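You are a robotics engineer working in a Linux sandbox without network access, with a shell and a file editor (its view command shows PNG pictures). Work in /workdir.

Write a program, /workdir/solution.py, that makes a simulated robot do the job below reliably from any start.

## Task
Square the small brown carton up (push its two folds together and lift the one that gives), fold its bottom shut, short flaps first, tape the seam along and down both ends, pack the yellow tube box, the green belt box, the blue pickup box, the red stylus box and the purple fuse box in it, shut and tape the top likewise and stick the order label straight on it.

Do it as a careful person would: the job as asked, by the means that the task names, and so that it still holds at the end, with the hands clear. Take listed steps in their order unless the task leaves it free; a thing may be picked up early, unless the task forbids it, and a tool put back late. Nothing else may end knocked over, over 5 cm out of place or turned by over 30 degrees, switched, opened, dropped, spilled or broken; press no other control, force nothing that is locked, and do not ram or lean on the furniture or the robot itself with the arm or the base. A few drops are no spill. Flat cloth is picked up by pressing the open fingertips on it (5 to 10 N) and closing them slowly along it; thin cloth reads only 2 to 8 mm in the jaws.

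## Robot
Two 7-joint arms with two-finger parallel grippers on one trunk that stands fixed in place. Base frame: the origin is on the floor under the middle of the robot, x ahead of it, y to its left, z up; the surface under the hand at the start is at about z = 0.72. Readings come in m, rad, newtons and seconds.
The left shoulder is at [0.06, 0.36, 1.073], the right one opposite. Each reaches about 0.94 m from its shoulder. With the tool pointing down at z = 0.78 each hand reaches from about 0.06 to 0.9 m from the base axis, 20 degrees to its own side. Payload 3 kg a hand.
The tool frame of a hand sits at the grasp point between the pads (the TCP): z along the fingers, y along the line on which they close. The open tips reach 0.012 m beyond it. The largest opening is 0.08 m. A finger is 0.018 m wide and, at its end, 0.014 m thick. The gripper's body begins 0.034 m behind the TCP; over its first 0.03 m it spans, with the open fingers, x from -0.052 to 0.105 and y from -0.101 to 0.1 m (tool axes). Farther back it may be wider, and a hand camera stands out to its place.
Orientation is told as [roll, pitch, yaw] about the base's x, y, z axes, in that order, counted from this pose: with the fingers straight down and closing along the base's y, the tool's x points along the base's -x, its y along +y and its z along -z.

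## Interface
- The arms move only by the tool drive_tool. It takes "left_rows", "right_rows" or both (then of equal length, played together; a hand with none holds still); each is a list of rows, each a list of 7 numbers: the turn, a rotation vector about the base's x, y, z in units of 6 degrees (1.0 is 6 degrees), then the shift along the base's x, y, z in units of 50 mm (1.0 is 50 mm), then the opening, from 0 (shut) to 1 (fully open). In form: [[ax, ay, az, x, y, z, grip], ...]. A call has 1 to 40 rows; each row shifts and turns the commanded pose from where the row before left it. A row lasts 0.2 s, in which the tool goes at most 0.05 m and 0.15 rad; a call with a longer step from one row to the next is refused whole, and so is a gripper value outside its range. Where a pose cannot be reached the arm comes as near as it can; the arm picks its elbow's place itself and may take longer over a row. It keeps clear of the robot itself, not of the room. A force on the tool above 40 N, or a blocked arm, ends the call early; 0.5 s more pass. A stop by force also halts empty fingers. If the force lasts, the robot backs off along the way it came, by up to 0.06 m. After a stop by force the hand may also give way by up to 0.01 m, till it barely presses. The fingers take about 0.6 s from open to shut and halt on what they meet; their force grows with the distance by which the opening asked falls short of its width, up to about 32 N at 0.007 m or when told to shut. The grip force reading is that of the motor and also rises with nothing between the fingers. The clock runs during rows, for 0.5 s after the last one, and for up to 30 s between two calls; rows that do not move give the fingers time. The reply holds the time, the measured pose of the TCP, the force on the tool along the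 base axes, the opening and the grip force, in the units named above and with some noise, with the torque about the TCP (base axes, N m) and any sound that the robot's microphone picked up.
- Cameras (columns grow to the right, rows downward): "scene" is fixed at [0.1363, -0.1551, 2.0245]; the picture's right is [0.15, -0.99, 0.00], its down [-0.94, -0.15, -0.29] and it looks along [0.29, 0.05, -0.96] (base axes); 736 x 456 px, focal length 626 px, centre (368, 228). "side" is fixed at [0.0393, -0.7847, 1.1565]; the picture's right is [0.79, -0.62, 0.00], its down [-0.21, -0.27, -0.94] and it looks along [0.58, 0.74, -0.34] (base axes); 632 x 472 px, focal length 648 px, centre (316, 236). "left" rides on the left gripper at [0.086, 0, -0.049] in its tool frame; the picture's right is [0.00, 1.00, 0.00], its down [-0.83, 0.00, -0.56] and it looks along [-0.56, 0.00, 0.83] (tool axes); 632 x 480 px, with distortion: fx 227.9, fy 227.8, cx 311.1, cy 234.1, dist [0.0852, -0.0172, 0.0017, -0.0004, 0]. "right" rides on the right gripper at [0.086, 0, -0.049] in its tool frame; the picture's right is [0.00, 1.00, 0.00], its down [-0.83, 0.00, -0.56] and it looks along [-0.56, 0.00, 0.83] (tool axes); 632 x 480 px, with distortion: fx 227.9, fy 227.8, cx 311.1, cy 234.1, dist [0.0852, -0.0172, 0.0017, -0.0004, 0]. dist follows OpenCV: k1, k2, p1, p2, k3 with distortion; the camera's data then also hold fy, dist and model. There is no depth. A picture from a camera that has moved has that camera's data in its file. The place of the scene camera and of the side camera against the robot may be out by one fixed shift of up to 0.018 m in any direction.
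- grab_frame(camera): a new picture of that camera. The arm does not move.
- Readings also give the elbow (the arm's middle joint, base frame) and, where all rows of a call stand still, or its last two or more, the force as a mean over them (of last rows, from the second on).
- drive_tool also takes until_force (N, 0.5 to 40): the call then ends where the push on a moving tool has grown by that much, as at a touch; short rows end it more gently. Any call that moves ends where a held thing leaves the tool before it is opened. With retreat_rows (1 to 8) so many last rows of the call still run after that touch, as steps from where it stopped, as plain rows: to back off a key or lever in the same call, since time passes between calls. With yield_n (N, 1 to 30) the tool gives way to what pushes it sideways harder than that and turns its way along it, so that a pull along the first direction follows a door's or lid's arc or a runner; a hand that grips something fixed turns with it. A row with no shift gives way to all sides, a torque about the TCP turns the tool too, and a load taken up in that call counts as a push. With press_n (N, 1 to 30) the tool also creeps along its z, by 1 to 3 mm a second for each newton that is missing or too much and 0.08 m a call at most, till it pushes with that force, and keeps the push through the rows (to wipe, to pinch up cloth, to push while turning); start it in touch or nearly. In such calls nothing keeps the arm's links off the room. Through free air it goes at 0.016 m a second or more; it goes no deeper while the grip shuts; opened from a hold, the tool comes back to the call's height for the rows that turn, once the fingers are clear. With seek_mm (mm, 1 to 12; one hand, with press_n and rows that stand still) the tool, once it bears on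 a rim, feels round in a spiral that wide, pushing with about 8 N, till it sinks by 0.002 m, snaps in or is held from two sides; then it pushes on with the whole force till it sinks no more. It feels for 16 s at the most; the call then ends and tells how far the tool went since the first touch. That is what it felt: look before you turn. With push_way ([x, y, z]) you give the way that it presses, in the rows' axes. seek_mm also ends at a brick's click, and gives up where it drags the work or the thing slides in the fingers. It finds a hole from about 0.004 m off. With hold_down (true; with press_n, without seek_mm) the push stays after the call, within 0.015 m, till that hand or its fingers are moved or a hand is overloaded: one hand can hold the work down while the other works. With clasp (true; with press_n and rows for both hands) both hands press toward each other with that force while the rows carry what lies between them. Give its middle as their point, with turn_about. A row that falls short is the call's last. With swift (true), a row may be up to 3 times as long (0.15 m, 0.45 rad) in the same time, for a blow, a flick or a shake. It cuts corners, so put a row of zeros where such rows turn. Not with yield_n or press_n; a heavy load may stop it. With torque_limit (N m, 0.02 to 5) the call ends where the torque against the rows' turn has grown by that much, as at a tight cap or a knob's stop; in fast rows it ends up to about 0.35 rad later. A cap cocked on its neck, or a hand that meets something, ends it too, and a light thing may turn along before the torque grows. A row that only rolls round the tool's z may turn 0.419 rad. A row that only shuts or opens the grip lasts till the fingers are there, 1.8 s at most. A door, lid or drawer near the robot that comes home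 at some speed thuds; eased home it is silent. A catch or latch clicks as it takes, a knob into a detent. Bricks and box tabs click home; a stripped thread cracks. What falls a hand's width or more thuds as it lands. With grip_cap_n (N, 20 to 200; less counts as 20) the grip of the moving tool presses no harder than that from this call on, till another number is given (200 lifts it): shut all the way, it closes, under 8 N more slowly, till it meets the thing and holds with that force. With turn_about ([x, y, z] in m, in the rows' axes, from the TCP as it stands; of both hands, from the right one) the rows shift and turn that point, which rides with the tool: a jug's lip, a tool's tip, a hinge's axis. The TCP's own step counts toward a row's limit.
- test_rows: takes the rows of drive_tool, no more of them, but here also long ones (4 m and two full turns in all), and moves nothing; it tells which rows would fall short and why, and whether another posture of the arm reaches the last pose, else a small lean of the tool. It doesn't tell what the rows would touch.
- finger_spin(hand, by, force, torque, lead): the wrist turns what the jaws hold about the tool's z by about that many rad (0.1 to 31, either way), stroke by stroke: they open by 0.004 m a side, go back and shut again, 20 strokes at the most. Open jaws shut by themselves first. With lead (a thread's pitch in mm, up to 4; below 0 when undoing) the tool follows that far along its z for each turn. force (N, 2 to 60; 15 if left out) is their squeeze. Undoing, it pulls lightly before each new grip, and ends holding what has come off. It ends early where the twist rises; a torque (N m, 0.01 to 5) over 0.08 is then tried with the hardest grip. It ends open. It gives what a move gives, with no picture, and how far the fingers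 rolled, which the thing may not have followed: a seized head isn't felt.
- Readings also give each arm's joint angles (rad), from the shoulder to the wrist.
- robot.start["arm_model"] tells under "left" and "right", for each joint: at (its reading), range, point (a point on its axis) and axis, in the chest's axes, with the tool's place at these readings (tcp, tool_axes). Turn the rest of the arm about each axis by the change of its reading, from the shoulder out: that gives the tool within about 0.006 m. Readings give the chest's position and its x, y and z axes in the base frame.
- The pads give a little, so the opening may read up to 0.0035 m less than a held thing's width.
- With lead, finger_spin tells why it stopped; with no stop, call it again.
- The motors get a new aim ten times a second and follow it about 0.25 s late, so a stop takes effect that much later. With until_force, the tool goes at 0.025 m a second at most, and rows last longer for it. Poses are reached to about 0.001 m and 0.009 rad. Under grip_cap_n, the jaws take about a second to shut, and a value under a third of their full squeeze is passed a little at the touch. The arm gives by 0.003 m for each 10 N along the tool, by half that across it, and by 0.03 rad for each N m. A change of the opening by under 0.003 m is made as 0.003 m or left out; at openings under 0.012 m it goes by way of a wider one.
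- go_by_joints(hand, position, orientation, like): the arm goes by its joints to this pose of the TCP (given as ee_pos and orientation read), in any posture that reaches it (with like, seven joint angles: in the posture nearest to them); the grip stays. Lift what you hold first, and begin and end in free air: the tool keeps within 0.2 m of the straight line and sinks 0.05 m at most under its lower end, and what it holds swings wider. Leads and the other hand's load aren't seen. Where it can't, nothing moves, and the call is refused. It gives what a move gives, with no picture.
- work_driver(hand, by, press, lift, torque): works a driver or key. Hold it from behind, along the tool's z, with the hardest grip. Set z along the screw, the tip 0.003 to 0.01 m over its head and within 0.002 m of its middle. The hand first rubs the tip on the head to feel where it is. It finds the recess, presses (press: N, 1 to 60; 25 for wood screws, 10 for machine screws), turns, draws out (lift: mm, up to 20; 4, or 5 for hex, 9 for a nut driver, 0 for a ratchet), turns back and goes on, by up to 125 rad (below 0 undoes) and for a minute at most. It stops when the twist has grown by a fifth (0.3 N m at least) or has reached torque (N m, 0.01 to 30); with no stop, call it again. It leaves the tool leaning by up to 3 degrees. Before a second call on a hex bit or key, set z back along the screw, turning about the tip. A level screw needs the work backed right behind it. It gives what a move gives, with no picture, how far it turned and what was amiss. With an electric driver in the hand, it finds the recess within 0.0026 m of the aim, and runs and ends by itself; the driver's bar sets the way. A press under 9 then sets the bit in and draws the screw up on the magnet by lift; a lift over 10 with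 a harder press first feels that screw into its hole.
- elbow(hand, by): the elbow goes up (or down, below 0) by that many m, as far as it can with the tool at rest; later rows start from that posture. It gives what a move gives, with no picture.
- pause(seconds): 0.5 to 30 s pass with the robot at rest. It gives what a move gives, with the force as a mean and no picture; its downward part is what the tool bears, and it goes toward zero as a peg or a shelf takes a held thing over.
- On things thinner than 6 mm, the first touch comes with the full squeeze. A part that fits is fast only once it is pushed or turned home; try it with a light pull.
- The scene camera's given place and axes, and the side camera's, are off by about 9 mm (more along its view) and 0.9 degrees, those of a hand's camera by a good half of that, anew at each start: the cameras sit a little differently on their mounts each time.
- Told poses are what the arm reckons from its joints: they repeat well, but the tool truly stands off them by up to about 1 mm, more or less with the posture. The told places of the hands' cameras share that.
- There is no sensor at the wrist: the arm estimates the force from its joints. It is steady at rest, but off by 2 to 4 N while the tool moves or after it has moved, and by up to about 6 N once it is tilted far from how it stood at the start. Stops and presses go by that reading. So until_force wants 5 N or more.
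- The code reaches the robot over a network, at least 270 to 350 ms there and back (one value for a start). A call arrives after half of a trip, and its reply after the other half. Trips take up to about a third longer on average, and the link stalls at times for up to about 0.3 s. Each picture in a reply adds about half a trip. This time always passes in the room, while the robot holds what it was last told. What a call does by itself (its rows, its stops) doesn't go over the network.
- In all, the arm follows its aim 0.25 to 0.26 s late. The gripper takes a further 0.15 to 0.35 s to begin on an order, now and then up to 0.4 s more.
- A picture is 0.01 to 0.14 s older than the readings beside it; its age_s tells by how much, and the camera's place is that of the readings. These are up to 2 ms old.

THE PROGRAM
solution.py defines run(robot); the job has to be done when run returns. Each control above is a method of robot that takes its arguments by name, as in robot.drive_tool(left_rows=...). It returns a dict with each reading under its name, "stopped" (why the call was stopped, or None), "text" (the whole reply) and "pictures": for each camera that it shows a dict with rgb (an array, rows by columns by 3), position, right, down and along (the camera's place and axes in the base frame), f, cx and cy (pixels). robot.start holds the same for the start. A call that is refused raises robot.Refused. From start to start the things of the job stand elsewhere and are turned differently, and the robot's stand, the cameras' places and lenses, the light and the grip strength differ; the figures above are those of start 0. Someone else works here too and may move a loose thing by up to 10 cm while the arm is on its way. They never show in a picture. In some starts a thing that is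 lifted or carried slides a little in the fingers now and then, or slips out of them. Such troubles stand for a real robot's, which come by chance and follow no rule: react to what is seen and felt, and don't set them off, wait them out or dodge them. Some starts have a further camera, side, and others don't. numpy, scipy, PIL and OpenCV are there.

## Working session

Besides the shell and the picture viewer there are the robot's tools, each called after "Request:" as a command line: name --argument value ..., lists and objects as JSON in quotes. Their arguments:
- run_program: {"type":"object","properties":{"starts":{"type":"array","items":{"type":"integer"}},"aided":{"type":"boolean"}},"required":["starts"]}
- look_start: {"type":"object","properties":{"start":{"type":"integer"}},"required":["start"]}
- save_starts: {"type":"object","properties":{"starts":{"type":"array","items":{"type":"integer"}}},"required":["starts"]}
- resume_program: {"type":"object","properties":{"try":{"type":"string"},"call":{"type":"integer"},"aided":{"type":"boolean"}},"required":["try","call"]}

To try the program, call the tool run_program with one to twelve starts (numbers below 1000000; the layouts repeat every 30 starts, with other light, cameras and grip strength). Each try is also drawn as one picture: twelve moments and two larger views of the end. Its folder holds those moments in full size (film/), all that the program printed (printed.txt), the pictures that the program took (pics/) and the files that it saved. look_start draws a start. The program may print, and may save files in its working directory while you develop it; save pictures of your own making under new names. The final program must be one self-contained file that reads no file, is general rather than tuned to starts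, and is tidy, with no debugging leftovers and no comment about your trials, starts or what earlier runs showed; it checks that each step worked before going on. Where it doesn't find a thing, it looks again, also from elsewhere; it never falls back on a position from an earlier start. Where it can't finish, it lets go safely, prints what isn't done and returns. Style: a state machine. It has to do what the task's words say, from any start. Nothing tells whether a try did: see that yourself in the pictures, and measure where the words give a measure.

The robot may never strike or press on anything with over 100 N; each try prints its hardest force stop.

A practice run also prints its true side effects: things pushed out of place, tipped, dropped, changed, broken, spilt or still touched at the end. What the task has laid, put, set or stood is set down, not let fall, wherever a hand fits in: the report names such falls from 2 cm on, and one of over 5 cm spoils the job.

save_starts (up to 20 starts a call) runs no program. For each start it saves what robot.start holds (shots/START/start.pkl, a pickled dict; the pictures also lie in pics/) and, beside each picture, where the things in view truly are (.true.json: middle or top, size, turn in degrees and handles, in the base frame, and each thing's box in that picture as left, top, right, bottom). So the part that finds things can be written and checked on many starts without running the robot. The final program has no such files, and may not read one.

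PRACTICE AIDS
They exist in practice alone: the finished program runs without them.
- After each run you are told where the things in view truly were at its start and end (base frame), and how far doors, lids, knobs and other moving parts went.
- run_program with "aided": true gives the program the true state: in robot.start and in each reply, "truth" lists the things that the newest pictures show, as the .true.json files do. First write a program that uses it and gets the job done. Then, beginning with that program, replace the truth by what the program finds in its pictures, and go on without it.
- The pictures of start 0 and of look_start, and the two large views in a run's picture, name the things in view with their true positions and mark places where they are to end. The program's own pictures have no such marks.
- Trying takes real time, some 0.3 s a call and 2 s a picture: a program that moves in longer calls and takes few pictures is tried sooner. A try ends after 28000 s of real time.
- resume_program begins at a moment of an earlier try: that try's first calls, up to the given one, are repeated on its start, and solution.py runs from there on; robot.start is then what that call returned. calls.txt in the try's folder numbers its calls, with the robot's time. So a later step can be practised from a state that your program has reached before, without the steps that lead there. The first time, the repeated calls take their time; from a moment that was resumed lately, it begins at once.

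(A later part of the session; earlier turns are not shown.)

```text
truly, parts that move: small brown carton back wall turns from 90 (shut) to 0 (open) degrees: 178 at the start, 51.7 to 178 on the way, 92.8 at the end; small brown carton back bottom flap turns from 90 (shut) to 0 (open) degrees: 0 at the start, -1.5 to 90.3 on the way, 90 at the end; small brown carton back top flap turns from 90 (shut) to 0 (open) degrees: 0 at the start, -119.2 to 90.3 on the way, 89.6 at the end; small brown carton front bottom flap turns from 90 (shut) to 0 (open) degrees: 0 at the start, 0 to 90.4 on the way, 90 at the end; small brown carton left wall turns from 90 (shut) to 0 (open) degrees: 2 at the start, 2 to 128.3 on the way, 87.2 at the end; small brown carton left bottom flap turns from 90 (shut) to 0 (open) degrees: 0 at the start, 0 to 90.4 on the way, 89.7 at the end; small brown carton front top flap turns from 90 (shut) to 0 (open) degrees: 0 at the start, -120 to 90.4 on the way, 89.8 at the end; small brown carton left top flap turns from 90 (shut) to 0 (open) degrees: 0 at the start, 0 to 91.1 on the way, 89.6 at the end
In 'square': stopped in row 40 (right hand): the force on the tool passed its limit at 40 N (the readings are from after the stop); the commanded pose is now the measured one
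In 'spread': stopped in row 11 (left hand): the force on the tool passed its limit at 46 N (the readings are from after the stop); the commanded pose is now the measured one
In 'spread': a pose was out of reach
While withdrawing: a pose was out of reach
In 'tape': a move was refused: it found no way there; nothing moved
While withdrawing: a pose was out of reach
The tape is not complete; laying another strip.
stop at tape a move was refused: it found no way there; nothing moved

start 23: the program ran to its end; ended at 663 s after 228 calls; force stops 0; side effects: none; picture: runs/064_start23/film.png
truly, at the start (base frame, m): small brown carton middle [0.435, 0.018, 0.732], turned -90.0 degrees; yellow tube box middle [0.585, 0.205, 0.747], turned -90.0 degrees; small brown carton inside top [0.398, 0.017, 0.801], turned -90.0 degrees; green belt box middle [0.505, 0.205, 0.741], turned -90.0 degrees; blue pickup box middle [0.325, 0.288, 0.747], turned 151.0 degrees; red stylus box middle [0.42, 0.17, 0.743], turned -90.0 degrees; purple fuse box middle [0.34, 0.205, 0.741], turned -90.0 degrees; order label middle [0.523, -0.308, 0.805], turned -90.0 degrees; carton leaflet middle [0.733, -0.1, 0.853], turned -90.0 degrees; label feeder middle [0.561, -0.308, 0.767], turned -90.0 degrees; small brown carton back top flap middle [0.513, -0.117, 0.74], turned to 0.0 degrees (shut 90.0, open 0.0); small brown carton right top flap middle [0.509, -0.15, 0.734], turned to -0.0 degrees (shut 90.0, open 0.0); small brown carton left top flap middle [0.509, 0.05, 0.738], turned to 0.0 degrees (shut 90.0, open 0.0); packing job board middle [0.46, -0.1, 0.725], turned -90.0 degrees; small brown carton back wall middle [0.435, -0.117, 0.74], turned to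 178.0 degrees (shut 90.0, open 0.0); small brown carton left wall middle [0.435, 0.05, 0.738], turned to 2.0 degrees (shut 90.0, open 0.0)
truly, at the end (base frame, m): small brown carton middle [0.441, -0.078, 0.775], turned -147.0 degrees; yellow tube box middle [0.44, 0.011, 0.754], turned 32.0 degrees; small brown carton inside top [0.403, -0.02, 0.738], turned -147.0 degrees; green belt box middle [0.439, 0.011, 0.782], turned 33.0 degrees; blue pickup box middle [0.35, -0.049, 0.754], turned 122.0 degrees; red stylus box middle [0.398, -0.039, 0.746], turned 122.0 degrees; purple fuse box middle [0.35, -0.05, 0.782], turned -148.0 degrees; order label middle [0.385, 0.011, 0.82], turned -57.0 degrees; small brown carton back top flap middle [0.379, 0.006, 0.818], turned to 90.3 degrees (shut 90.0, open 0.0); small brown carton front top flap middle [0.422, -0.049, 0.818], turned to 90.3 degrees (shut 90.0, open 0.0); small brown carton back wall middle [0.36, 0.035, 0.775], turned to 92.8 degrees (shut 90.0, open 0.0); small brown carton left top flap middle [0.458, 0.014, 0.814], turned to 90.0 degrees (shut 90.0, open 0.0); small brown carton right top flap middle [0.343, -0.057, 0.814], turned to 90.0 degrees (shut 90.0, open 0.0); packing job board middle [0.46, -0.1, 0.725], turned -90.0 degrees; small brown carton left wall middle [0.486, 0.034, 0.775], turned to 87.2 degrees (shut 90.0, open 0.0); small brown carton right wall middle [0.315, -0.077, 0.775], turned to 87.2 degrees (shut 90.0, open 0.0)
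truly, parts that move: small brown carton back top flap turns from 90 (shut) to 0 (open) degrees: 0 at the start, -100.3 to 90.3 on the way, 90.3 at the end; small brown carton right top flap turns from 90 (shut) to 0 (open) degrees: -0 at the start, -0 to 90.9 on the way, 90 at the end; small brown carton left top flap turns from 90 (shut) to 0 (open) degrees: 0 at the start, 0 to 91.2 on the way, 90 at the end; small brown carton back wall turns from 90 (shut) to 0 (open) degrees: 178 at the start, 55.6 to 178 on the way, 92.8 at the end; small brown carton left wall turns from 90 (shut) to 0 (open) degrees: 2 at the start, 2 to 124.4 on the way, 87.2 at the end; small brown carton left bottom flap turns from 90 (shut) to 0 (open) degrees: 0 at the start, 0 to 90.3 on the way, 89.7 at the end; small brown carton front top flap turns from 90 (shut) to 0 (open) degrees: 0 at the start, -100 to 90.3 on the way, 90.3 at the end; small brown carton front bottom flap turns from 90 (shut) to 0 (open) degrees: 0 at the start, 0 to 90.4 on the way, 90.1 at the end
In 'pack': the yellow tube box is not between the fingers
The carton is packed, taped and labelled.

start 2: the program ran to its end; ended at 644 s after 233 calls; force stops 0; side effects: none; picture: runs/064_start2/film.png
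truly, at the start (base frame, m): small brown carton middle [0.635, 0.068, 0.732], turned -90.0 degrees; yellow tube box middle [0.785, 0.255, 0.747], turned -90.0 degrees; small brown carton inside top [0.598, 0.067, 0.801], turned -90.0 degrees; green belt box middle [0.705, 0.255, 0.741], turned -90.0 degrees; blue pickup box middle [0.698, 0.353, 0.744], turned -65.0 degrees; red stylus box middle [0.774, 0.062, 0.743], turned -176.0 degrees; purple fuse box middle [0.539, 0.242, 0.741], turned -132.0 degrees; order label middle [0.723, -0.258, 0.805], turned -90.0 degrees; label feeder middle [0.761, -0.258, 0.767], turned -90.0 degrees; small brown carton left bottom flap middle [0.561, 0.1, 0.738], turned to 0.0 degrees (shut 90.0, open 0.0); small brown carton left wall middle [0.635, 0.1, 0.738], turned to 2.0 degrees (shut 90.0, open 0.0); red tape gun middle [0.661, -0.385, 0.759], turned 180.0 degrees; small brown carton right wall middle [0.635, -0.1, 0.734], turned to 2.0 degrees (shut 90.0, open 0.0); small brown carton right top flap middle [0.709, -0.1, 0.734], turned to -0.0 degrees (shut 90.0, open 0.0); small brown carton back wall middle [0.635, -0.067, 0.74], turned to 178.0 degrees (shut 90.0, open 0.0); small brown carton front bottom flap middle [0.557, 0.068, 0.732], turned to 0.0 degrees (shut 90.0, open 0.0)
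truly, at the end (base frame, m): small brown carton middle [0.613, -0.101, 0.775], turned 180.0 degrees; yellow tube box middle [0.658, -0.026, 0.754], turned -1.0 degrees; small brown carton inside top [0.613, -0.032, 0.738], turned 180.0 degrees; green belt box middle [0.657, -0.027, 0.782], turned -1.0 degrees; blue pickup box middle [0.552, -0.029, 0.754], turned 179.0 degrees; red stylus box middle [0.597, -0.044, 0.746], turned -91.0 degrees; purple fuse box middle [0.552, -0.028, 0.782], turned 179.0 degrees; order label middle [0.608, 0.005, 0.82], turned -90.0 degrees; small brown carton front top flap middle [0.613, -0.067, 0.818], turned to 90.3 degrees (shut 90.0, open 0.0); small brown carton back top flap middle [0.606, 0.003, 0.818], turned to 90.3 degrees (shut 90.0, open 0.0); small brown carton back wall middle [0.606, 0.038, 0.775], turned to 92.8 degrees (shut 90.0, open 0.0); small brown carton left top flap middle [0.677, -0.033, 0.814], turned to 89.9 degrees (shut 90.0, open 0.0); small brown carton right top flap middle [0.542, -0.03, 0.814], turned to 89.9 degrees (shut 90.0, open 0.0); small brown carton right wall middle [0.508, -0.031, 0.775], turned to 87.2 degrees (shut 90.0, open 0.0); small brown carton left wall middle [0.711, -0.032, 0.775], turned to 87.2 degrees (shut 90.0, open 0.0); label feeder middle [0.761, -0.258, 0.767], turned -90.0 degrees
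truly, parts that move: small brown carton left bottom flap turns from 90 (shut) to 0 (open) degrees: 0 at the start, 0 to 91 on the way, 89.7 at the end; small brown carton left wall turns from 90 (shut) to 0 (open) degrees: 2 at the start, 2 to 125.4 on the way, 87.2 at the end; small brown carton right wall turns from 90 (shut) to 0 (open) degrees: 2 at the start, 2 to 125.4 on the way, 87.2 at the end; small brown carton right top flap turns from 90 (shut) to 0 (open) degrees: -0 at the start, -0 to 90.5 on the way, 89.9 at the end; small brown carton back wall turns from 90 (shut) to 0 (open) degrees: 178 at the start, 54.6 to 178 on the way, 92.8 at the end; small brown carton front bottom flap turns from 90 (shut) to 0 (open) degrees: 0 at the start, 0 to 90.4 on the way, 90 at the end; small brown carton back bottom flap turns from 90 (shut) to 0 (open) degrees: 0 at the start, -1.5 to 90.3 on the way, 90 at the end; small brown carton right bottom flap turns from 90 (shut) to 0 (open) degrees: -0 at the start, -0 to 91 on the way, 89.7 at the end
The carton is packed, taped and labelled.

start 9: the program ran to its end; ended at 894 s after 309 calls; force stops 0; side effects: none; picture: runs/064_start9/film.png
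truly, at the start (base frame, m): small brown carton middle [0.535, -0.082, 0.732], turned -90.0 degrees; yellow tube box middle [0.685, 0.105, 0.747], turned -90.0 degrees; small brown carton inside top [0.498, -0.083, 0.801], turned -90.0 degrees; green belt box middle [0.767, 0.079, 0.736], turned 135.0 degrees; blue pickup box middle [0.504, 0.203, 0.744], turned -12.0 degrees; red stylus box middle [0.691, -0.089, 0.743], turned -75.0 degrees; purple fuse box middle [0.44, 0.105, 0.741], turned -90.0 degrees; order label middle [0.623, -0.408, 0.805], turned -90.0 degrees; small brown carton right wall middle [0.535, -0.25, 0.734], turned to 2.0 degrees (shut 90.0, open 0.0); label feeder middle [0.661, -0.408, 0.767], turned -90.0 degrees; small brown carton back wall middle [0.535, -0.217, 0.74], turned to 178.0 degrees (shut 90.0, open 0.0); small brown carton right bottom flap middle [0.461, -0.25, 0.734], turned to -0.0 degrees (shut 90.0, open 0.0); small brown carton back bottom flap middle [0.457, -0.217, 0.74], turned to 0.0 degrees (shut 90.0, open 0.0); small brown carton right top flap middle [0.609, -0.25, 0.734], turned to -0.0 degrees (shut 90.0, open 0.0); small brown carton back top flap middle [0.613, -0.217, 0.74], turned to 0.0 degrees (shut 90.0, open 0.0); packing job board middle [0.56, -0.2, 0.725], turned -90.0 degrees
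truly, at the end (base frame, m): small brown carton middle [0.537, -0.179, 0.775], turned -157.0 degrees; yellow tube box middle [0.549, -0.092, 0.754], turned 23.0 degrees; small brown carton inside top [0.511, -0.115, 0.738], turned -157.0 degrees; green belt box middle [0.549, -0.091, 0.782], turned -157.0 degrees; blue pickup box middle [0.454, -0.136, 0.754], turned -67.0 degrees; red stylus box middle [0.502, -0.136, 0.746], turned -67.0 degrees; purple fuse box middle [0.454, -0.135, 0.782], turned -157.0 degrees; order label middle [0.493, -0.083, 0.82], turned -67.0 degrees; small brown carton front top flap middle [0.524, -0.148, 0.818], turned to 89.8 degrees (shut 90.0, open 0.0); small brown carton back top flap middle [0.491, -0.086, 0.818], turned to 90.0 degrees (shut 90.0, open 0.0); small brown carton back wall middle [0.478, -0.054, 0.775], turned to 92.9 degrees (shut 90.0, open 0.0); small brown carton left top flap middle [0.57, -0.092, 0.814], turned to 89.7 degrees (shut 90.0, open 0.0); small brown carton right top flap middle [0.445, -0.141, 0.814], turned to 89.7 degrees (shut 90.0, open 0.0); packing job board middle [0.56, -0.2, 0.725], turned -90.0 degrees; small brown carton left wall middle [0.601, -0.077, 0.775], turned to 87.1 degrees (shut 90.0, open 0.0); small brown carton right wall middle [0.414, -0.156, 0.775], turned to 87.1 degrees (shut 90.0, open 0.0)
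truly, parts that move: small brown carton right wall turns from 90 (shut) to 0 (open) degrees: 2 at the start, 2 to 125.4 on the way, 87.1 at the end; small brown carton back wall turns from 90 (shut) to 0 (open) degrees: 178 at the start, 54.6 to 178 on the way, 92.9 at the end; small brown carton right bottom flap turns from 90 (shut) to 0 (open) degrees: -0 at the start, -0 to 90 on the way, 89.7 at the end; small brown carton back bottom flap turns from 90 (shut) to 0 (open) degrees: 0 at the start, -1.5 to 90.4 on the way, 90 at the end; small brown carton right top flap turns from 90 (shut) to 0 (open) degrees: -0 at the start, -0 to 90 on the way, 89.7 at the end; small brown carton back top flap turns from 90 (shut) to 0 (open) degrees: 0 at the start, -100.4 to 90.3 on the way, 90 at the end; small brown carton left bottom flap turns from 90 (shut) to 0 (open) degrees: 0 at the start, 0 to 90 on the way, 89.7 at the end; small brown carton left wall turns from 90 (shut) to 0 (open) degrees: 2 at the start, 2 to 125.4 on the way, 87.1 at the end
In 'survey': the board is not in sight
In 'survey': the board is not in sight
The tape is not complete; laying another strip.
The carton is packed, taped and labelled.

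start 14: the program ran to its end; ended at 710 s after 251 calls; force stops 1, the hardest at 40 N; side effects: none; picture: runs/064_start14/film.png
truly, at the start (base frame, m): small brown carton middle [0.485, -0.032, 0.732], turned -90.0 degrees; yellow tube box middle [0.718, 0.145, 0.737], turned -92.0 degrees; small brown carton inside top [0.448, -0.033, 0.801], turned -90.0 degrees; green belt box middle [0.555, 0.155, 0.741], turned -90.0 degrees; blue pickup box middle [0.47, 0.2, 0.747], turned -90.0 degrees; red stylus box middle [0.386, 0.094, 0.743], turned -18.0 degrees; purple fuse box middle [0.39, 0.155, 0.741], turned -90.0 degrees; order label middle [0.573, -0.358, 0.805], turned -90.0 degrees; carton leaflet middle [0.783, -0.15, 0.853], turned -90.0 degrees; small brown carton back top flap middle [0.563, -0.167, 0.74], turned to 0.0 degrees (shut 90.0, open 0.0); small brown carton right top flap middle [0.559, -0.2, 0.734], turned to -0.0 degrees (shut 90.0, open 0.0); label feeder middle [0.611, -0.358, 0.767], turned -90.0 degrees; small brown carton back wall middle [0.485, -0.167, 0.74], turned to 178.0 degrees (shut 90.0, open 0.0); packing job board middle [0.51, -0.15, 0.725], turned -90.0 degrees; small brown carton right wall middle [0.485, -0.2, 0.734], turned to 2.0 degrees (shut 90.0, open 0.0); small brown carton front top flap middle [0.563, -0.032, 0.732], turned to 0.0 degrees (shut 90.0, open 0.0)
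truly, at the end (base frame, m): small brown carton middle [0.494, -0.125, 0.775], turned -149.0 degrees; yellow tube box middle [0.494, -0.037, 0.754], turned 31.0 degrees; small brown carton inside top [0.459, -0.066, 0.738], turned -149.0 degrees; green belt box middle [0.491, -0.037, 0.782], turned 31.0 degrees; blue pickup box middle [0.403, -0.094, 0.754], turned -149.0 degrees; red stylus box middle [0.449, -0.088, 0.746], turned -59.0 degrees; purple fuse box middle [0.404, -0.094, 0.782], turned -149.0 degrees; order label middle [0.44, -0.034, 0.82], turned -58.0 degrees; small brown carton front top flap middle [0.477, -0.095, 0.818], turned to 90.2 degrees (shut 90.0, open 0.0); small brown carton back top flap middle [0.435, -0.039, 0.818], turned to 90.3 degrees (shut 90.0, open 0.0); small brown carton back wall middle [0.417, -0.01, 0.775], turned to 92.9 degrees (shut 90.0, open 0.0); small brown carton left top flap middle [0.514, -0.034, 0.814], turned to 90.0 degrees (shut 90.0, open 0.0); small brown carton right top flap middle [0.397, -0.101, 0.814], turned to 90.0 degrees (shut 90.0, open 0.0); packing job board middle [0.51, -0.15, 0.725], turned -90.0 degrees; small brown carton left wall middle [0.543, -0.014, 0.775], turned to 87.1 degrees (shut 90.0, open 0.0); small brown carton right wall middle [0.369, -0.12, 0.775], turned to 87.1 degrees (shut 90.0, open 0.0)
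truly, parts that move: small brown carton back top flap turns from 90 (shut) to 0 (open) degrees: 0 at the start, -99.7 to 90.4 on the way, 90.3 at the end; small brown carton right top flap turns from 90 (shut) to 0 (open) degrees: -0 at the start, -0 to 90 on the way, 90 at the end; small brown carton back wall turns from 90 (shut) to 0 (open) degrees: 178 at the start, 48.5 to 178 on the way, 92.9 at the end; small brown carton right wall turns from 90 (shut) to 0 (open) degrees: 2 at the start, 2 to 131.5 on the way, 87.1 at the end; small brown carton front top flap turns from 90 (shut) to 0 (open) degrees: 0 at the start, -99.9 to 90.3 on the way, 90.2 at the end; small brown carton right bottom flap turns from 90 (shut) to 0 (open) degrees: -0 at the start, -0 to 90 on the way, 89.7 at the end; small brown carton left bottom flap turns from 90 (shut) to 0 (open) degrees: 0 at the start, 0 to 90 on the way, 89.7 at the end; small brown carton left wall turns from 90 (shut) to 0 (open) degrees: 2 at the start, 2 to 131.5 on the way, 87.1 at the end
In 'square': stopped in row 40 (right hand): the force on the tool passed its limit at 40 N (the readings are from after the stop); the commanded pose is now the measured one
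In 'fold_long': a pose was out of reach
While withdrawing: a pose was out of reach
In 'fold_short': a pose was out of reach
While withdrawing: a pose was out of reach
The carton is packed, taped and labelled.

start 20: the program ran to its end; ended at 233 s after 75 calls; force stops 1, the hardest at 40 N; side effects: sc carton front bottom is still touched; picture: runs/064_start20/film.png
truly, at the start (base frame, m): small brown carton middle [0.485, 0.118, 0.732], turned -90.0 degrees; yellow tube box middle [0.635, 0.305, 0.747], turned -90.0 degrees; small brown carton inside top [0.448, 0.117, 0.801], turned -90.0 degrees; green belt box middle [0.555, 0.305, 0.741], turned -90.0 degrees; blue pickup box middle [0.47, 0.35, 0.747], turned -90.0 degrees; red stylus box middle [0.47, 0.27, 0.743], turned -90.0 degrees; purple fuse box middle [0.39, 0.305, 0.741], turned -90.0 degrees; order label middle [0.573, -0.208, 0.805], turned -90.0 degrees; carton leaflet middle [0.783, 0.0, 0.853], turned -90.0 degrees; small brown carton back top flap middle [0.563, -0.017, 0.74], turned to 0.0 degrees (shut 90.0, open 0.0); small brown carton back wall middle [0.485, -0.017, 0.74], turned to 178.0 degrees (shut 90.0, open 0.0); packing job board middle [0.51, 0.0, 0.725], turned -90.0 degrees; small brown carton front top flap middle [0.563, 0.118, 0.732], turned to 0.0 degrees (shut 90.0, open 0.0); small brown carton left top flap middle [0.559, 0.15, 0.738], turned to 0.0 degrees (shut 90.0, open 0.0); label feeder middle [0.611, -0.208, 0.767], turned -90.0 degrees; small brown carton left wall middle [0.485, 0.15, 0.738], turned to 2.0 degrees (shut 90.0, open 0.0)
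truly, at the end (base frame, m): small brown carton middle [0.477, 0.008, 0.843], turned 31.0 degrees; yellow tube box middle [0.635, 0.305, 0.747], turned -90.0 degrees; small brown carton inside top [0.441, 0.067, 0.879], turned 31.0 degrees; green belt box middle [0.555, 0.305, 0.741], turned -90.0 degrees; blue pickup box middle [0.47, 0.35, 0.747], turned -90.0 degrees; red stylus box middle [0.5, 0.275, 0.743], turned -91.0 degrees; purple fuse box middle [0.39, 0.305, 0.741], turned -90.0 degrees; order label middle [0.573, -0.208, 0.805], turned -90.0 degrees; small brown carton right bottom flap middle [0.5, 0.105, 0.881], turned to 89.3 degrees (shut 90.0, open 0.0); small brown carton front bottom flap middle [0.459, 0.038, 0.888], turned to 86.5 degrees (shut 90.0, open 0.0); small brown carton back bottom flap middle [0.424, 0.107, 0.905], turned to 52.7 degrees (shut 90.0, open 0.0); small brown carton right wall middle [0.531, 0.121, 0.842], turned to 87.5 degrees (shut 90.0, open 0.0); small brown carton left bottom flap middle [0.387, 0.033, 0.881], turned to 89.6 degrees (shut 90.0, open 0.0); small brown carton back wall middle [0.41, 0.129, 0.841], turned to 92.6 degrees (shut 90.0, open 0.0); small brown carton right top flap middle [0.531, 0.12, 0.768], turned to -0.0 degrees (shut 90.0, open 0.0); small brown carton front top flap middle [0.478, 0.007, 0.766], turned to 1.4 degrees (shut 90.0, open 0.0)
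truly, parts that move: small brown carton back top flap turns from 90 (shut) to 0 (open) degrees: 0 at the start, -0.1 to 12.1 on the way, 12.1 at the end; small brown carton back wall turns from 90 (shut) to 0 (open) degrees: 178 at the start, 76.8 to 178 on the way, 92.6 at the end; small brown carton front top flap turns from 90 (shut) to 0 (open) degrees: 0 at the start, 0 to 1.5 on the way, 1.4 at the end; small brown carton left top flap turns from 90 (shut) to 0 (open) degrees: 0 at the start, 0 to 0.2 on the way, 0.2 at the end; small brown carton left wall turns from 90 (shut) to 0 (open) degrees: 2 at the start, 2 to 103.2 on the way, 87.1 at the end; small brown carton left bottom flap turns from 90 (shut) to 0 (open) degrees: 0 at the start, 0 to 90.9 on the way, 89.6 at the end; small brown carton front bottom flap turns from 90 (shut) to 0 (open) degrees: 0 at the start, 0 to 90.3 on the way, 86.5 at the end; small brown carton back bottom flap turns from 90 (shut) to 0 (open) degrees: 0 at the start, -1.4 to 90.3 on the way, 52.7 at the end
In 'square': stopped in row 23 (right hand): the force on the tool passed its limit at 40 N (the readings are from after the stop); the commanded pose is now the measured one
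In 'tape': the gun's handle is not between the fingers
In 'fold_long': a pose was out of reach
While withdrawing: a pose was out of reach
In 'fold_long': a pose was out of reach
While withdrawing: a pose was out of reach
stop at fold_long a pose was out of reach

start 11: the program ran to its end; ended at 664 s after 235 calls; force stops 0; side effects: none; picture: runs/064_start11/film.png
truly, at the start (base frame, m): small brown carton middle [0.485, 0.018, 0.732], turned -90.0 degrees; yellow tube box middle [0.717, 0.206, 0.742], turned 170.0 degrees; small brown carton inside top [0.448, 0.017, 0.801], turned -90.0 degrees; green belt box middle [0.555, 0.205, 0.741], turned -90.0 degrees; blue pickup box middle [0.501, 0.305, 0.743], turned -91.0 degrees; red stylus box middle [0.47, 0.17, 0.743], turned -90.0 degrees; purple fuse box middle [0.382, 0.168, 0.741], turned 24.0 degrees; order label middle [0.573, -0.308, 0.805], turned -90.0 degrees; small brown carton back top flap middle [0.563, -0.117, 0.74], turned to 0.0 degrees (shut 90.0, open 0.0); small brown carton back wall middle [0.485, -0.117, 0.74], turned to 178.0 degrees (shut 90.0, open 0.0); packing job board middle [0.51, -0.1, 0.725], turned -90.0 degrees; small brown carton front top flap middle [0.563, 0.018, 0.732], turned to 0.0 degrees (shut 90.0, open 0.0); small brown carton back bottom flap middle [0.407, -0.117, 0.74], turned to 0.0 degrees (shut 90.0, open 0.0); small brown carton left top flap middle [0.559, 0.05, 0.738], turned to 0.0 degrees (shut 90.0, open 0.0); carton leaflet middle [0.783, -0.1, 0.853], turned -90.0 degrees; small brown carton left wall middle [0.485, 0.05, 0.738], turned to 2.0 degrees (shut 90.0, open 0.0)
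truly, at the end (base frame, m): small brown carton middle [0.489, -0.077, 0.775], turned -149.0 degrees; yellow tube box middle [0.491, 0.013, 0.754], turned -149.0 degrees; small brown carton inside top [0.453, -0.018, 0.738], turned -149.0 degrees; green belt box middle [0.488, 0.011, 0.782], turned 31.0 degrees; blue pickup box middle [0.399, -0.046, 0.754], turned -150.0 degrees; red stylus box middle [0.446, -0.039, 0.746], turned 120.0 degrees; purple fuse box middle [0.397, -0.049, 0.782], turned 29.0 degrees; order label middle [0.431, 0.012, 0.82], turned -59.0 degrees; small brown carton back top flap middle [0.43, 0.009, 0.818], turned to 90.3 degrees (shut 90.0, open 0.0); small brown carton front top flap middle [0.471, -0.048, 0.818], turned to 90.3 degrees (shut 90.0, open 0.0); small brown carton back wall middle [0.413, 0.038, 0.775], turned to 92.7 degrees (shut 90.0, open 0.0); small brown carton right top flap middle [0.392, -0.053, 0.814], turned to 90.0 degrees (shut 90.0, open 0.0); small brown carton left top flap middle [0.509, 0.014, 0.814], turned to 90.0 degrees (shut 90.0, open 0.0); packing job board middle [0.51, -0.1, 0.725], turned -90.0 degrees; small brown carton left wall middle [0.538, 0.033, 0.775], turned to 87.3 degrees (shut 90.0, open 0.0); small brown carton right wall middle [0.363, -0.072, 0.775], turned to 87.3 degrees (shut 90.0, open 0.0)
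truly, parts that move: small brown carton back top flap turns from 90 (shut) to 0 (open) degrees: 0 at the start, -100.4 to 90.3 on the way, 90.3 at the end; small brown carton back wall turns from 90 (shut) to 0 (open) degrees: 178 at the start, 55 to 178 on the way, 92.7 at the end; small brown carton front top flap turns from 90 (shut) to 0 (open) degrees: 0 at the start, -100 to 90.4 on the way, 90.3 at the end; small brown carton back bottom flap turns from 90 (shut) to 0 (open) degrees: 0 at the start, -1.5 to 90.3 on the way, 90 at the end; small brown carton left top flap turns from 90 (shut) to 0 (open) degrees: 0 at the start, 0 to 90 on the way, 90 at the end; small brown carton left wall turns from 90 (shut) to 0 (open) degrees: 2 at the start, 2 to 125 on the way, 87.3 at the end; small brown carton left bottom flap turns from 90 (shut) to 0 (open) degrees: 0 at the start, 0 to 90.2 on the way, 89.7 at the end; small brown carton front bottom flap turns from 90 (shut) to 0 (open) degrees: 0 at the start, 0 to 90.4 on the way, 90.1 at the end
The carton is packed, taped and labelled.

start 13: the program ran to its end; ended at 972 s after 378 calls; force stops 0; side effects: none; picture: runs/064_start13/film.png
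truly, at the start (base frame, m): small brown carton middle [0.585, 0.018, 0.732], turned -90.0 degrees; yellow tube box middle [0.735, 0.205, 0.747], turned -90.0 degrees; small brown carton inside top [0.548, 0.017, 0.801], turned -90.0 degrees; green belt box middle [0.655, 0.205, 0.741], turned -90.0 degrees; blue pickup box middle [0.433, 0.165, 0.745], turned 136.0 degrees; red stylus box middle [0.815, 0.149, 0.733], turned -68.0 degrees; purple fuse box middle [0.512, 0.171, 0.741], turned -99.0 degrees; order label middle [0.673, -0.308, 0.805], turned -90.0 degrees; label feeder middle [0.711, -0.308, 0.767], turned -90.0 degrees; small brown carton back top flap middle [0.663, -0.117, 0.74], turned to 0.0 degrees (shut 90.0, open 0.0); small brown carton back wall middle [0.585, -0.117, 0.74], turned to 178.0 degrees (shut 90.0, open 0.0); packing job board middle [0.61, -0.1, 0.725], turned -90.0 degrees; small brown carton right bottom flap middle [0.511, -0.15, 0.734], turned to -0.0 degrees (shut 90.0, open 0.0); small brown carton back bottom flap middle [0.507, -0.117, 0.74], turned to 0.0 degrees (shut 90.0, open 0.0); carton leaflet middle [0.883, -0.1, 0.853], turned -90.0 degrees; red tape gun middle [0.611, -0.435, 0.759], turned 180.0 degrees
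truly, at the end (base frame, m): small brown carton middle [0.568, -0.088, 0.775], turned -171.0 degrees; yellow tube box middle [0.61, -0.005, 0.754], turned 9.0 degrees; small brown carton inside top [0.557, -0.02, 0.738], turned -171.0 degrees; green belt box middle [0.608, -0.004, 0.782], turned 9.0 degrees; blue pickup box middle [0.499, -0.024, 0.754], turned 9.0 degrees; red stylus box middle [0.555, -0.032, 0.746], turned 99.0 degrees; purple fuse box middle [0.498, -0.023, 0.782], turned -172.0 degrees; order label middle [0.55, 0.015, 0.82], turned -82.0 degrees; small brown carton back top flap middle [0.547, 0.014, 0.818], turned to 90.3 degrees (shut 90.0, open 0.0); small brown carton front top flap middle [0.563, -0.054, 0.818], turned to 90.3 degrees (shut 90.0, open 0.0); small brown carton back wall middle [0.542, 0.048, 0.775], turned to 92.3 degrees (shut 90.0, open 0.0); small brown carton right top flap middle [0.488, -0.029, 0.814], turned to 90.0 degrees (shut 90.0, open 0.0); small brown carton left top flap middle [0.622, -0.011, 0.814], turned to 90.0 degrees (shut 90.0, open 0.0); small brown carton right wall middle [0.454, -0.036, 0.775], turned to 87.7 degrees (shut 90.0, open 0.0); small brown carton left wall middle [0.655, -0.004, 0.775], turned to 87.7 degrees (shut 90.0, open 0.0); packing job board middle [0.61, -0.1, 0.725], turned -90.0 degrees
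truly, parts that move: small brown carton back top flap turns from 90 (shut) to 0 (open) degrees: 0 at the start, -101 to 90.3 on the way, 90.3 at the end; small brown carton back wall turns from 90 (shut) to 0 (open) degrees: 178 at the start, 64.2 to 178 on the way, 92.3 at the end; small brown carton right bottom flap turns from 90 (shut) to 0 (open) degrees: -0 at the start, -0 to 90.2 on the way, 89.7 at the end; small brown carton back bottom flap turns from 90 (shut) to 0 (open) degrees: 0 at the start, -1.5 to 90.3 on the way, 90 at the end; small brown carton left bottom flap turns from 90 (shut) to 0 (open) degrees: 0 at the start, 0 to 90.1 on the way, 89.7 at the end; small brown carton front bottom flap turns from 90 (shut) to 0 (open) degrees: 0 at the start, 0 to 90.4 on the way, 90 at the end; small brown carton left wall turns from 90 (shut) to 0 (open) degrees: 2 at the start, 2 to 115.8 on the way, 87.7 at the end; small brown carton left top flap turns from 90 (shut) to 0 (open) degrees: 0 at the start, 0 to 90.4 on the way, 90 at the end
In 'tape': the tape did not catch
In 'pack': the red stylus box is not where it was seen
The carton is packed, taped and labelled.
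```

```bash
cd /workdir; for s in 1 6 3 20; do d=runs/064_start$s; echo "== $s"; grep -E "TROUBLE|taped|\] (tape|stow|label|spread|fold_long|tip)" $d/log.txt | cut -c1-125; done
```

```text
== 1
[7] fold_long t=94 inverted 0.598 0.032 y91.2 s2 [58 62 -1  3]
[8] tape t=114 inverted 0.598 0.034 y90.6 s2 [90 88 90 90]
  see taped s0.00 [] 0s (np.False_, [8.6, 43.4, 44.5, 44.1, 40.8, 0.7])
[10] tape t=187 inverted 0.600 0.032 y90.9 s4 [90 90 90 91]
  see taped s0.00 [] 0s (np.True_, [9.4, 43.2, 43.6, 43.1, 41.3, 19.6])
[12] stow_gun t=265 inverted 0.604 0.032 y91.1 s4 [90 90 90 91]
[13] tip_over t=268 inverted 0.604 0.032 y91.1 s4 [90 90 90 91]
[16] spread t=308 upright 0.608 0.021 y88.0 s-2 [-1  2  5  3]
  TROUBLE the red stylus box is not between the fingers
  TROUBLE stopped in row 6 (left hand): the held thing left the tool; the commanded pose is now the measured one
[33] fold_long t=664 upright 0.607 0.021 y87.7 s-3 [ 62  58 -83 -83]
[34] tape t=691 upright 0.608 0.025 y88.9 s-3 [89 90 90 92]
  TROUBLE a pose was out of reach
  see taped s0.00 [] 0s (False, [0.8, 0.0, 0.0, 0.0, 0.0, 1.9])
[37] tape t=768 upright 0.610 0.023 y89.3 s-2 [86 90 70 86]
  see taped s0.00 [] 0s (np.False_, [11.1, 39.2, 43.9, 42.1, 41.8, 1.0])
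[39] tape t=849 upright 0.610 0.023 y89.4 s-2 [86 85 88 86]
  see taped s0.00 [] 0s (np.False_, [11.6, 38.9, 43.5, 41.0, 40.9, 1.5])
[41] stow_gun t=931 upright 0.611 0.022 y89.2 s-2 [86 85 87 86]
[42] label t=934 upright 0.611 0.022 y89.2 s-2 [86 85 87 86]
== 6
[7] fold_long t=94 inverted 0.598 -0.108 y90.9 s2 [62 62 -2  3]
[8] tape t=115 inverted 0.599 -0.107 y91.2 s3 [90 89 90 90]
  see taped s0.00 [] 0s (np.True_, [9.2, 43.5, 44.4, 40.4, 38.4, 21.1])
[10] stow_gun t=256 inverted 0.598 -0.109 y91.8 s4 [90 90 92 91]
[11] tip_over t=260 inverted 0.598 -0.109 y91.8 s4 [90 90 92 91]
[14] spread t=301 upright 0.609 -0.120 y91.6 s-3 [ 1  0  4 -2]
  TROUBLE a pose was out of reach
[28] fold_long t=584 upright 0.611 -0.122 y92.0 s-4 [ 58  58 -84 -83]
[29] tape t=610 upright 0.612 -0.121 y92.9 s-3 [88 90 83 91]
  see taped s0.00 [] 0s (np.False_, [1.9, 0.7, 0.8, 1.8, 38.5, 25.8])
[31] tape t=750 upright 0.613 -0.122 y93.4 s-2 [86 84 92 91]
  see taped s0.00 [] 0s (np.False_, [1.8, 0.7, 1.1, 1.7, 39.2, 25.4])
[33] stow_gun t=894 upright 0.613 -0.123 y93.5 s-2 [86 84 92 90]
[34] label t=898 upright 0.613 -0.123 y93.5 s-2 [86 84 92 90]
== 3
  TROUBLE stopped in row 40 (right hand): the force on the tool passed its limit at 40 N (the readings are from after the sto
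[11] fold_long t=161 inverted 0.435 0.028 y127.2 s3 [62 62  0  1]
[12] tape t=180 inverted 0.440 0.034 y124.8 s2 [90 89 89 90]
  see taped s0.00 [] 0s (np.True_, [13.0, 42.8, 39.8, 35.1, 27.1, 25.7])
[14] stow_gun t=292 inverted 0.441 0.034 y125.5 s4 [88 89 88 92]
[15] tip_over t=297 inverted 0.441 0.034 y125.5 s4 [88 89 88 92]
[18] spread t=338 upright 0.412 0.032 y121.4 s-2 [ 1  2 -1  0]
  TROUBLE stopped in row 11 (left hand): the force on the tool passed its limit at 46 N (the readings are from after the stop
[20] spread t=359 upright 0.402 0.044 y121.3 s-2 [  1   1  -2 -12]
  TROUBLE a pose was out of reach
[31] fold_long t=587 upright 0.402 0.042 y121.2 s-3 [ 58  58 -86 -84]
[32] tape t=617 upright 0.393 0.041 y123.0 s-3 [90 90 90 90]
  TROUBLE a move was refused: it found no way there; nothing moved
  see taped s0.00 [] 0s (np.False_, [20.9, 2.2, 39.4, 37.0, 28.4, 30.9])
[35] tape t=790 upright 0.395 0.041 y123.7 s-2 [86 84 93 91]
  TROUBLE a move was refused: it found no way there; nothing moved
== 20
  TROUBLE stopped in row 23 (right hand): the force on the tool passed its limit at 40 N (the readings are from after the sto
[9] fold_long t=123 inverted 0.460 0.039 y119.3 s3 [58 62 -1  3]
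[10] tape t=143 inverted 0.460 0.039 y118.8 s3 [90 88 90 90]
  TROUBLE the gun's handle is not between the fingers
[12] fold_long t=165 inverted 0.459 0.039 y118.9 s3 [90 88 59 54]
  TROUBLE a pose was out of reach
[14] fold_long t=194 inverted 0.458 0.049 y120.8 s3 [87 90 55 57]
  TROUBLE a pose was out of reach
[16] fold_long t=221 inverted 0.449 0.056 y120.2 s4 [87 90 54 56]
  TROUBLE a pose was out of reach
```

```bash
cd /workdir; export OMP_NUM_THREADS=1; sed -i 's/c=true_carton(gs\[-1\]\[.truth.\],unflat(gs\[0\]\[.carton.\])); c.flaps=(90,)\*4; V=look(e,gs)/V=look(e,gs); c=e.find_carton(V,unflat(gs[0]["carton"]),None); c.flaps=(90,)*4/' dev/v_tape0.py; python3 dev/v_tape0.py 064
```

```text
Traceback (most recent call last):
  File "/workdir/dev/v_tape0.py", line 11, in <module>
    if sv: e=calibrated(*sv[0])[0]
             ~~~~~~~~~~^^^^^^^^
  File "<string>", line 31, in calibrated
  File "<string>", line 894, in calibrate
  File "<string>", line 647, in colour_cast
AttributeError: 'NoneType' object has no attribute 'point'
```

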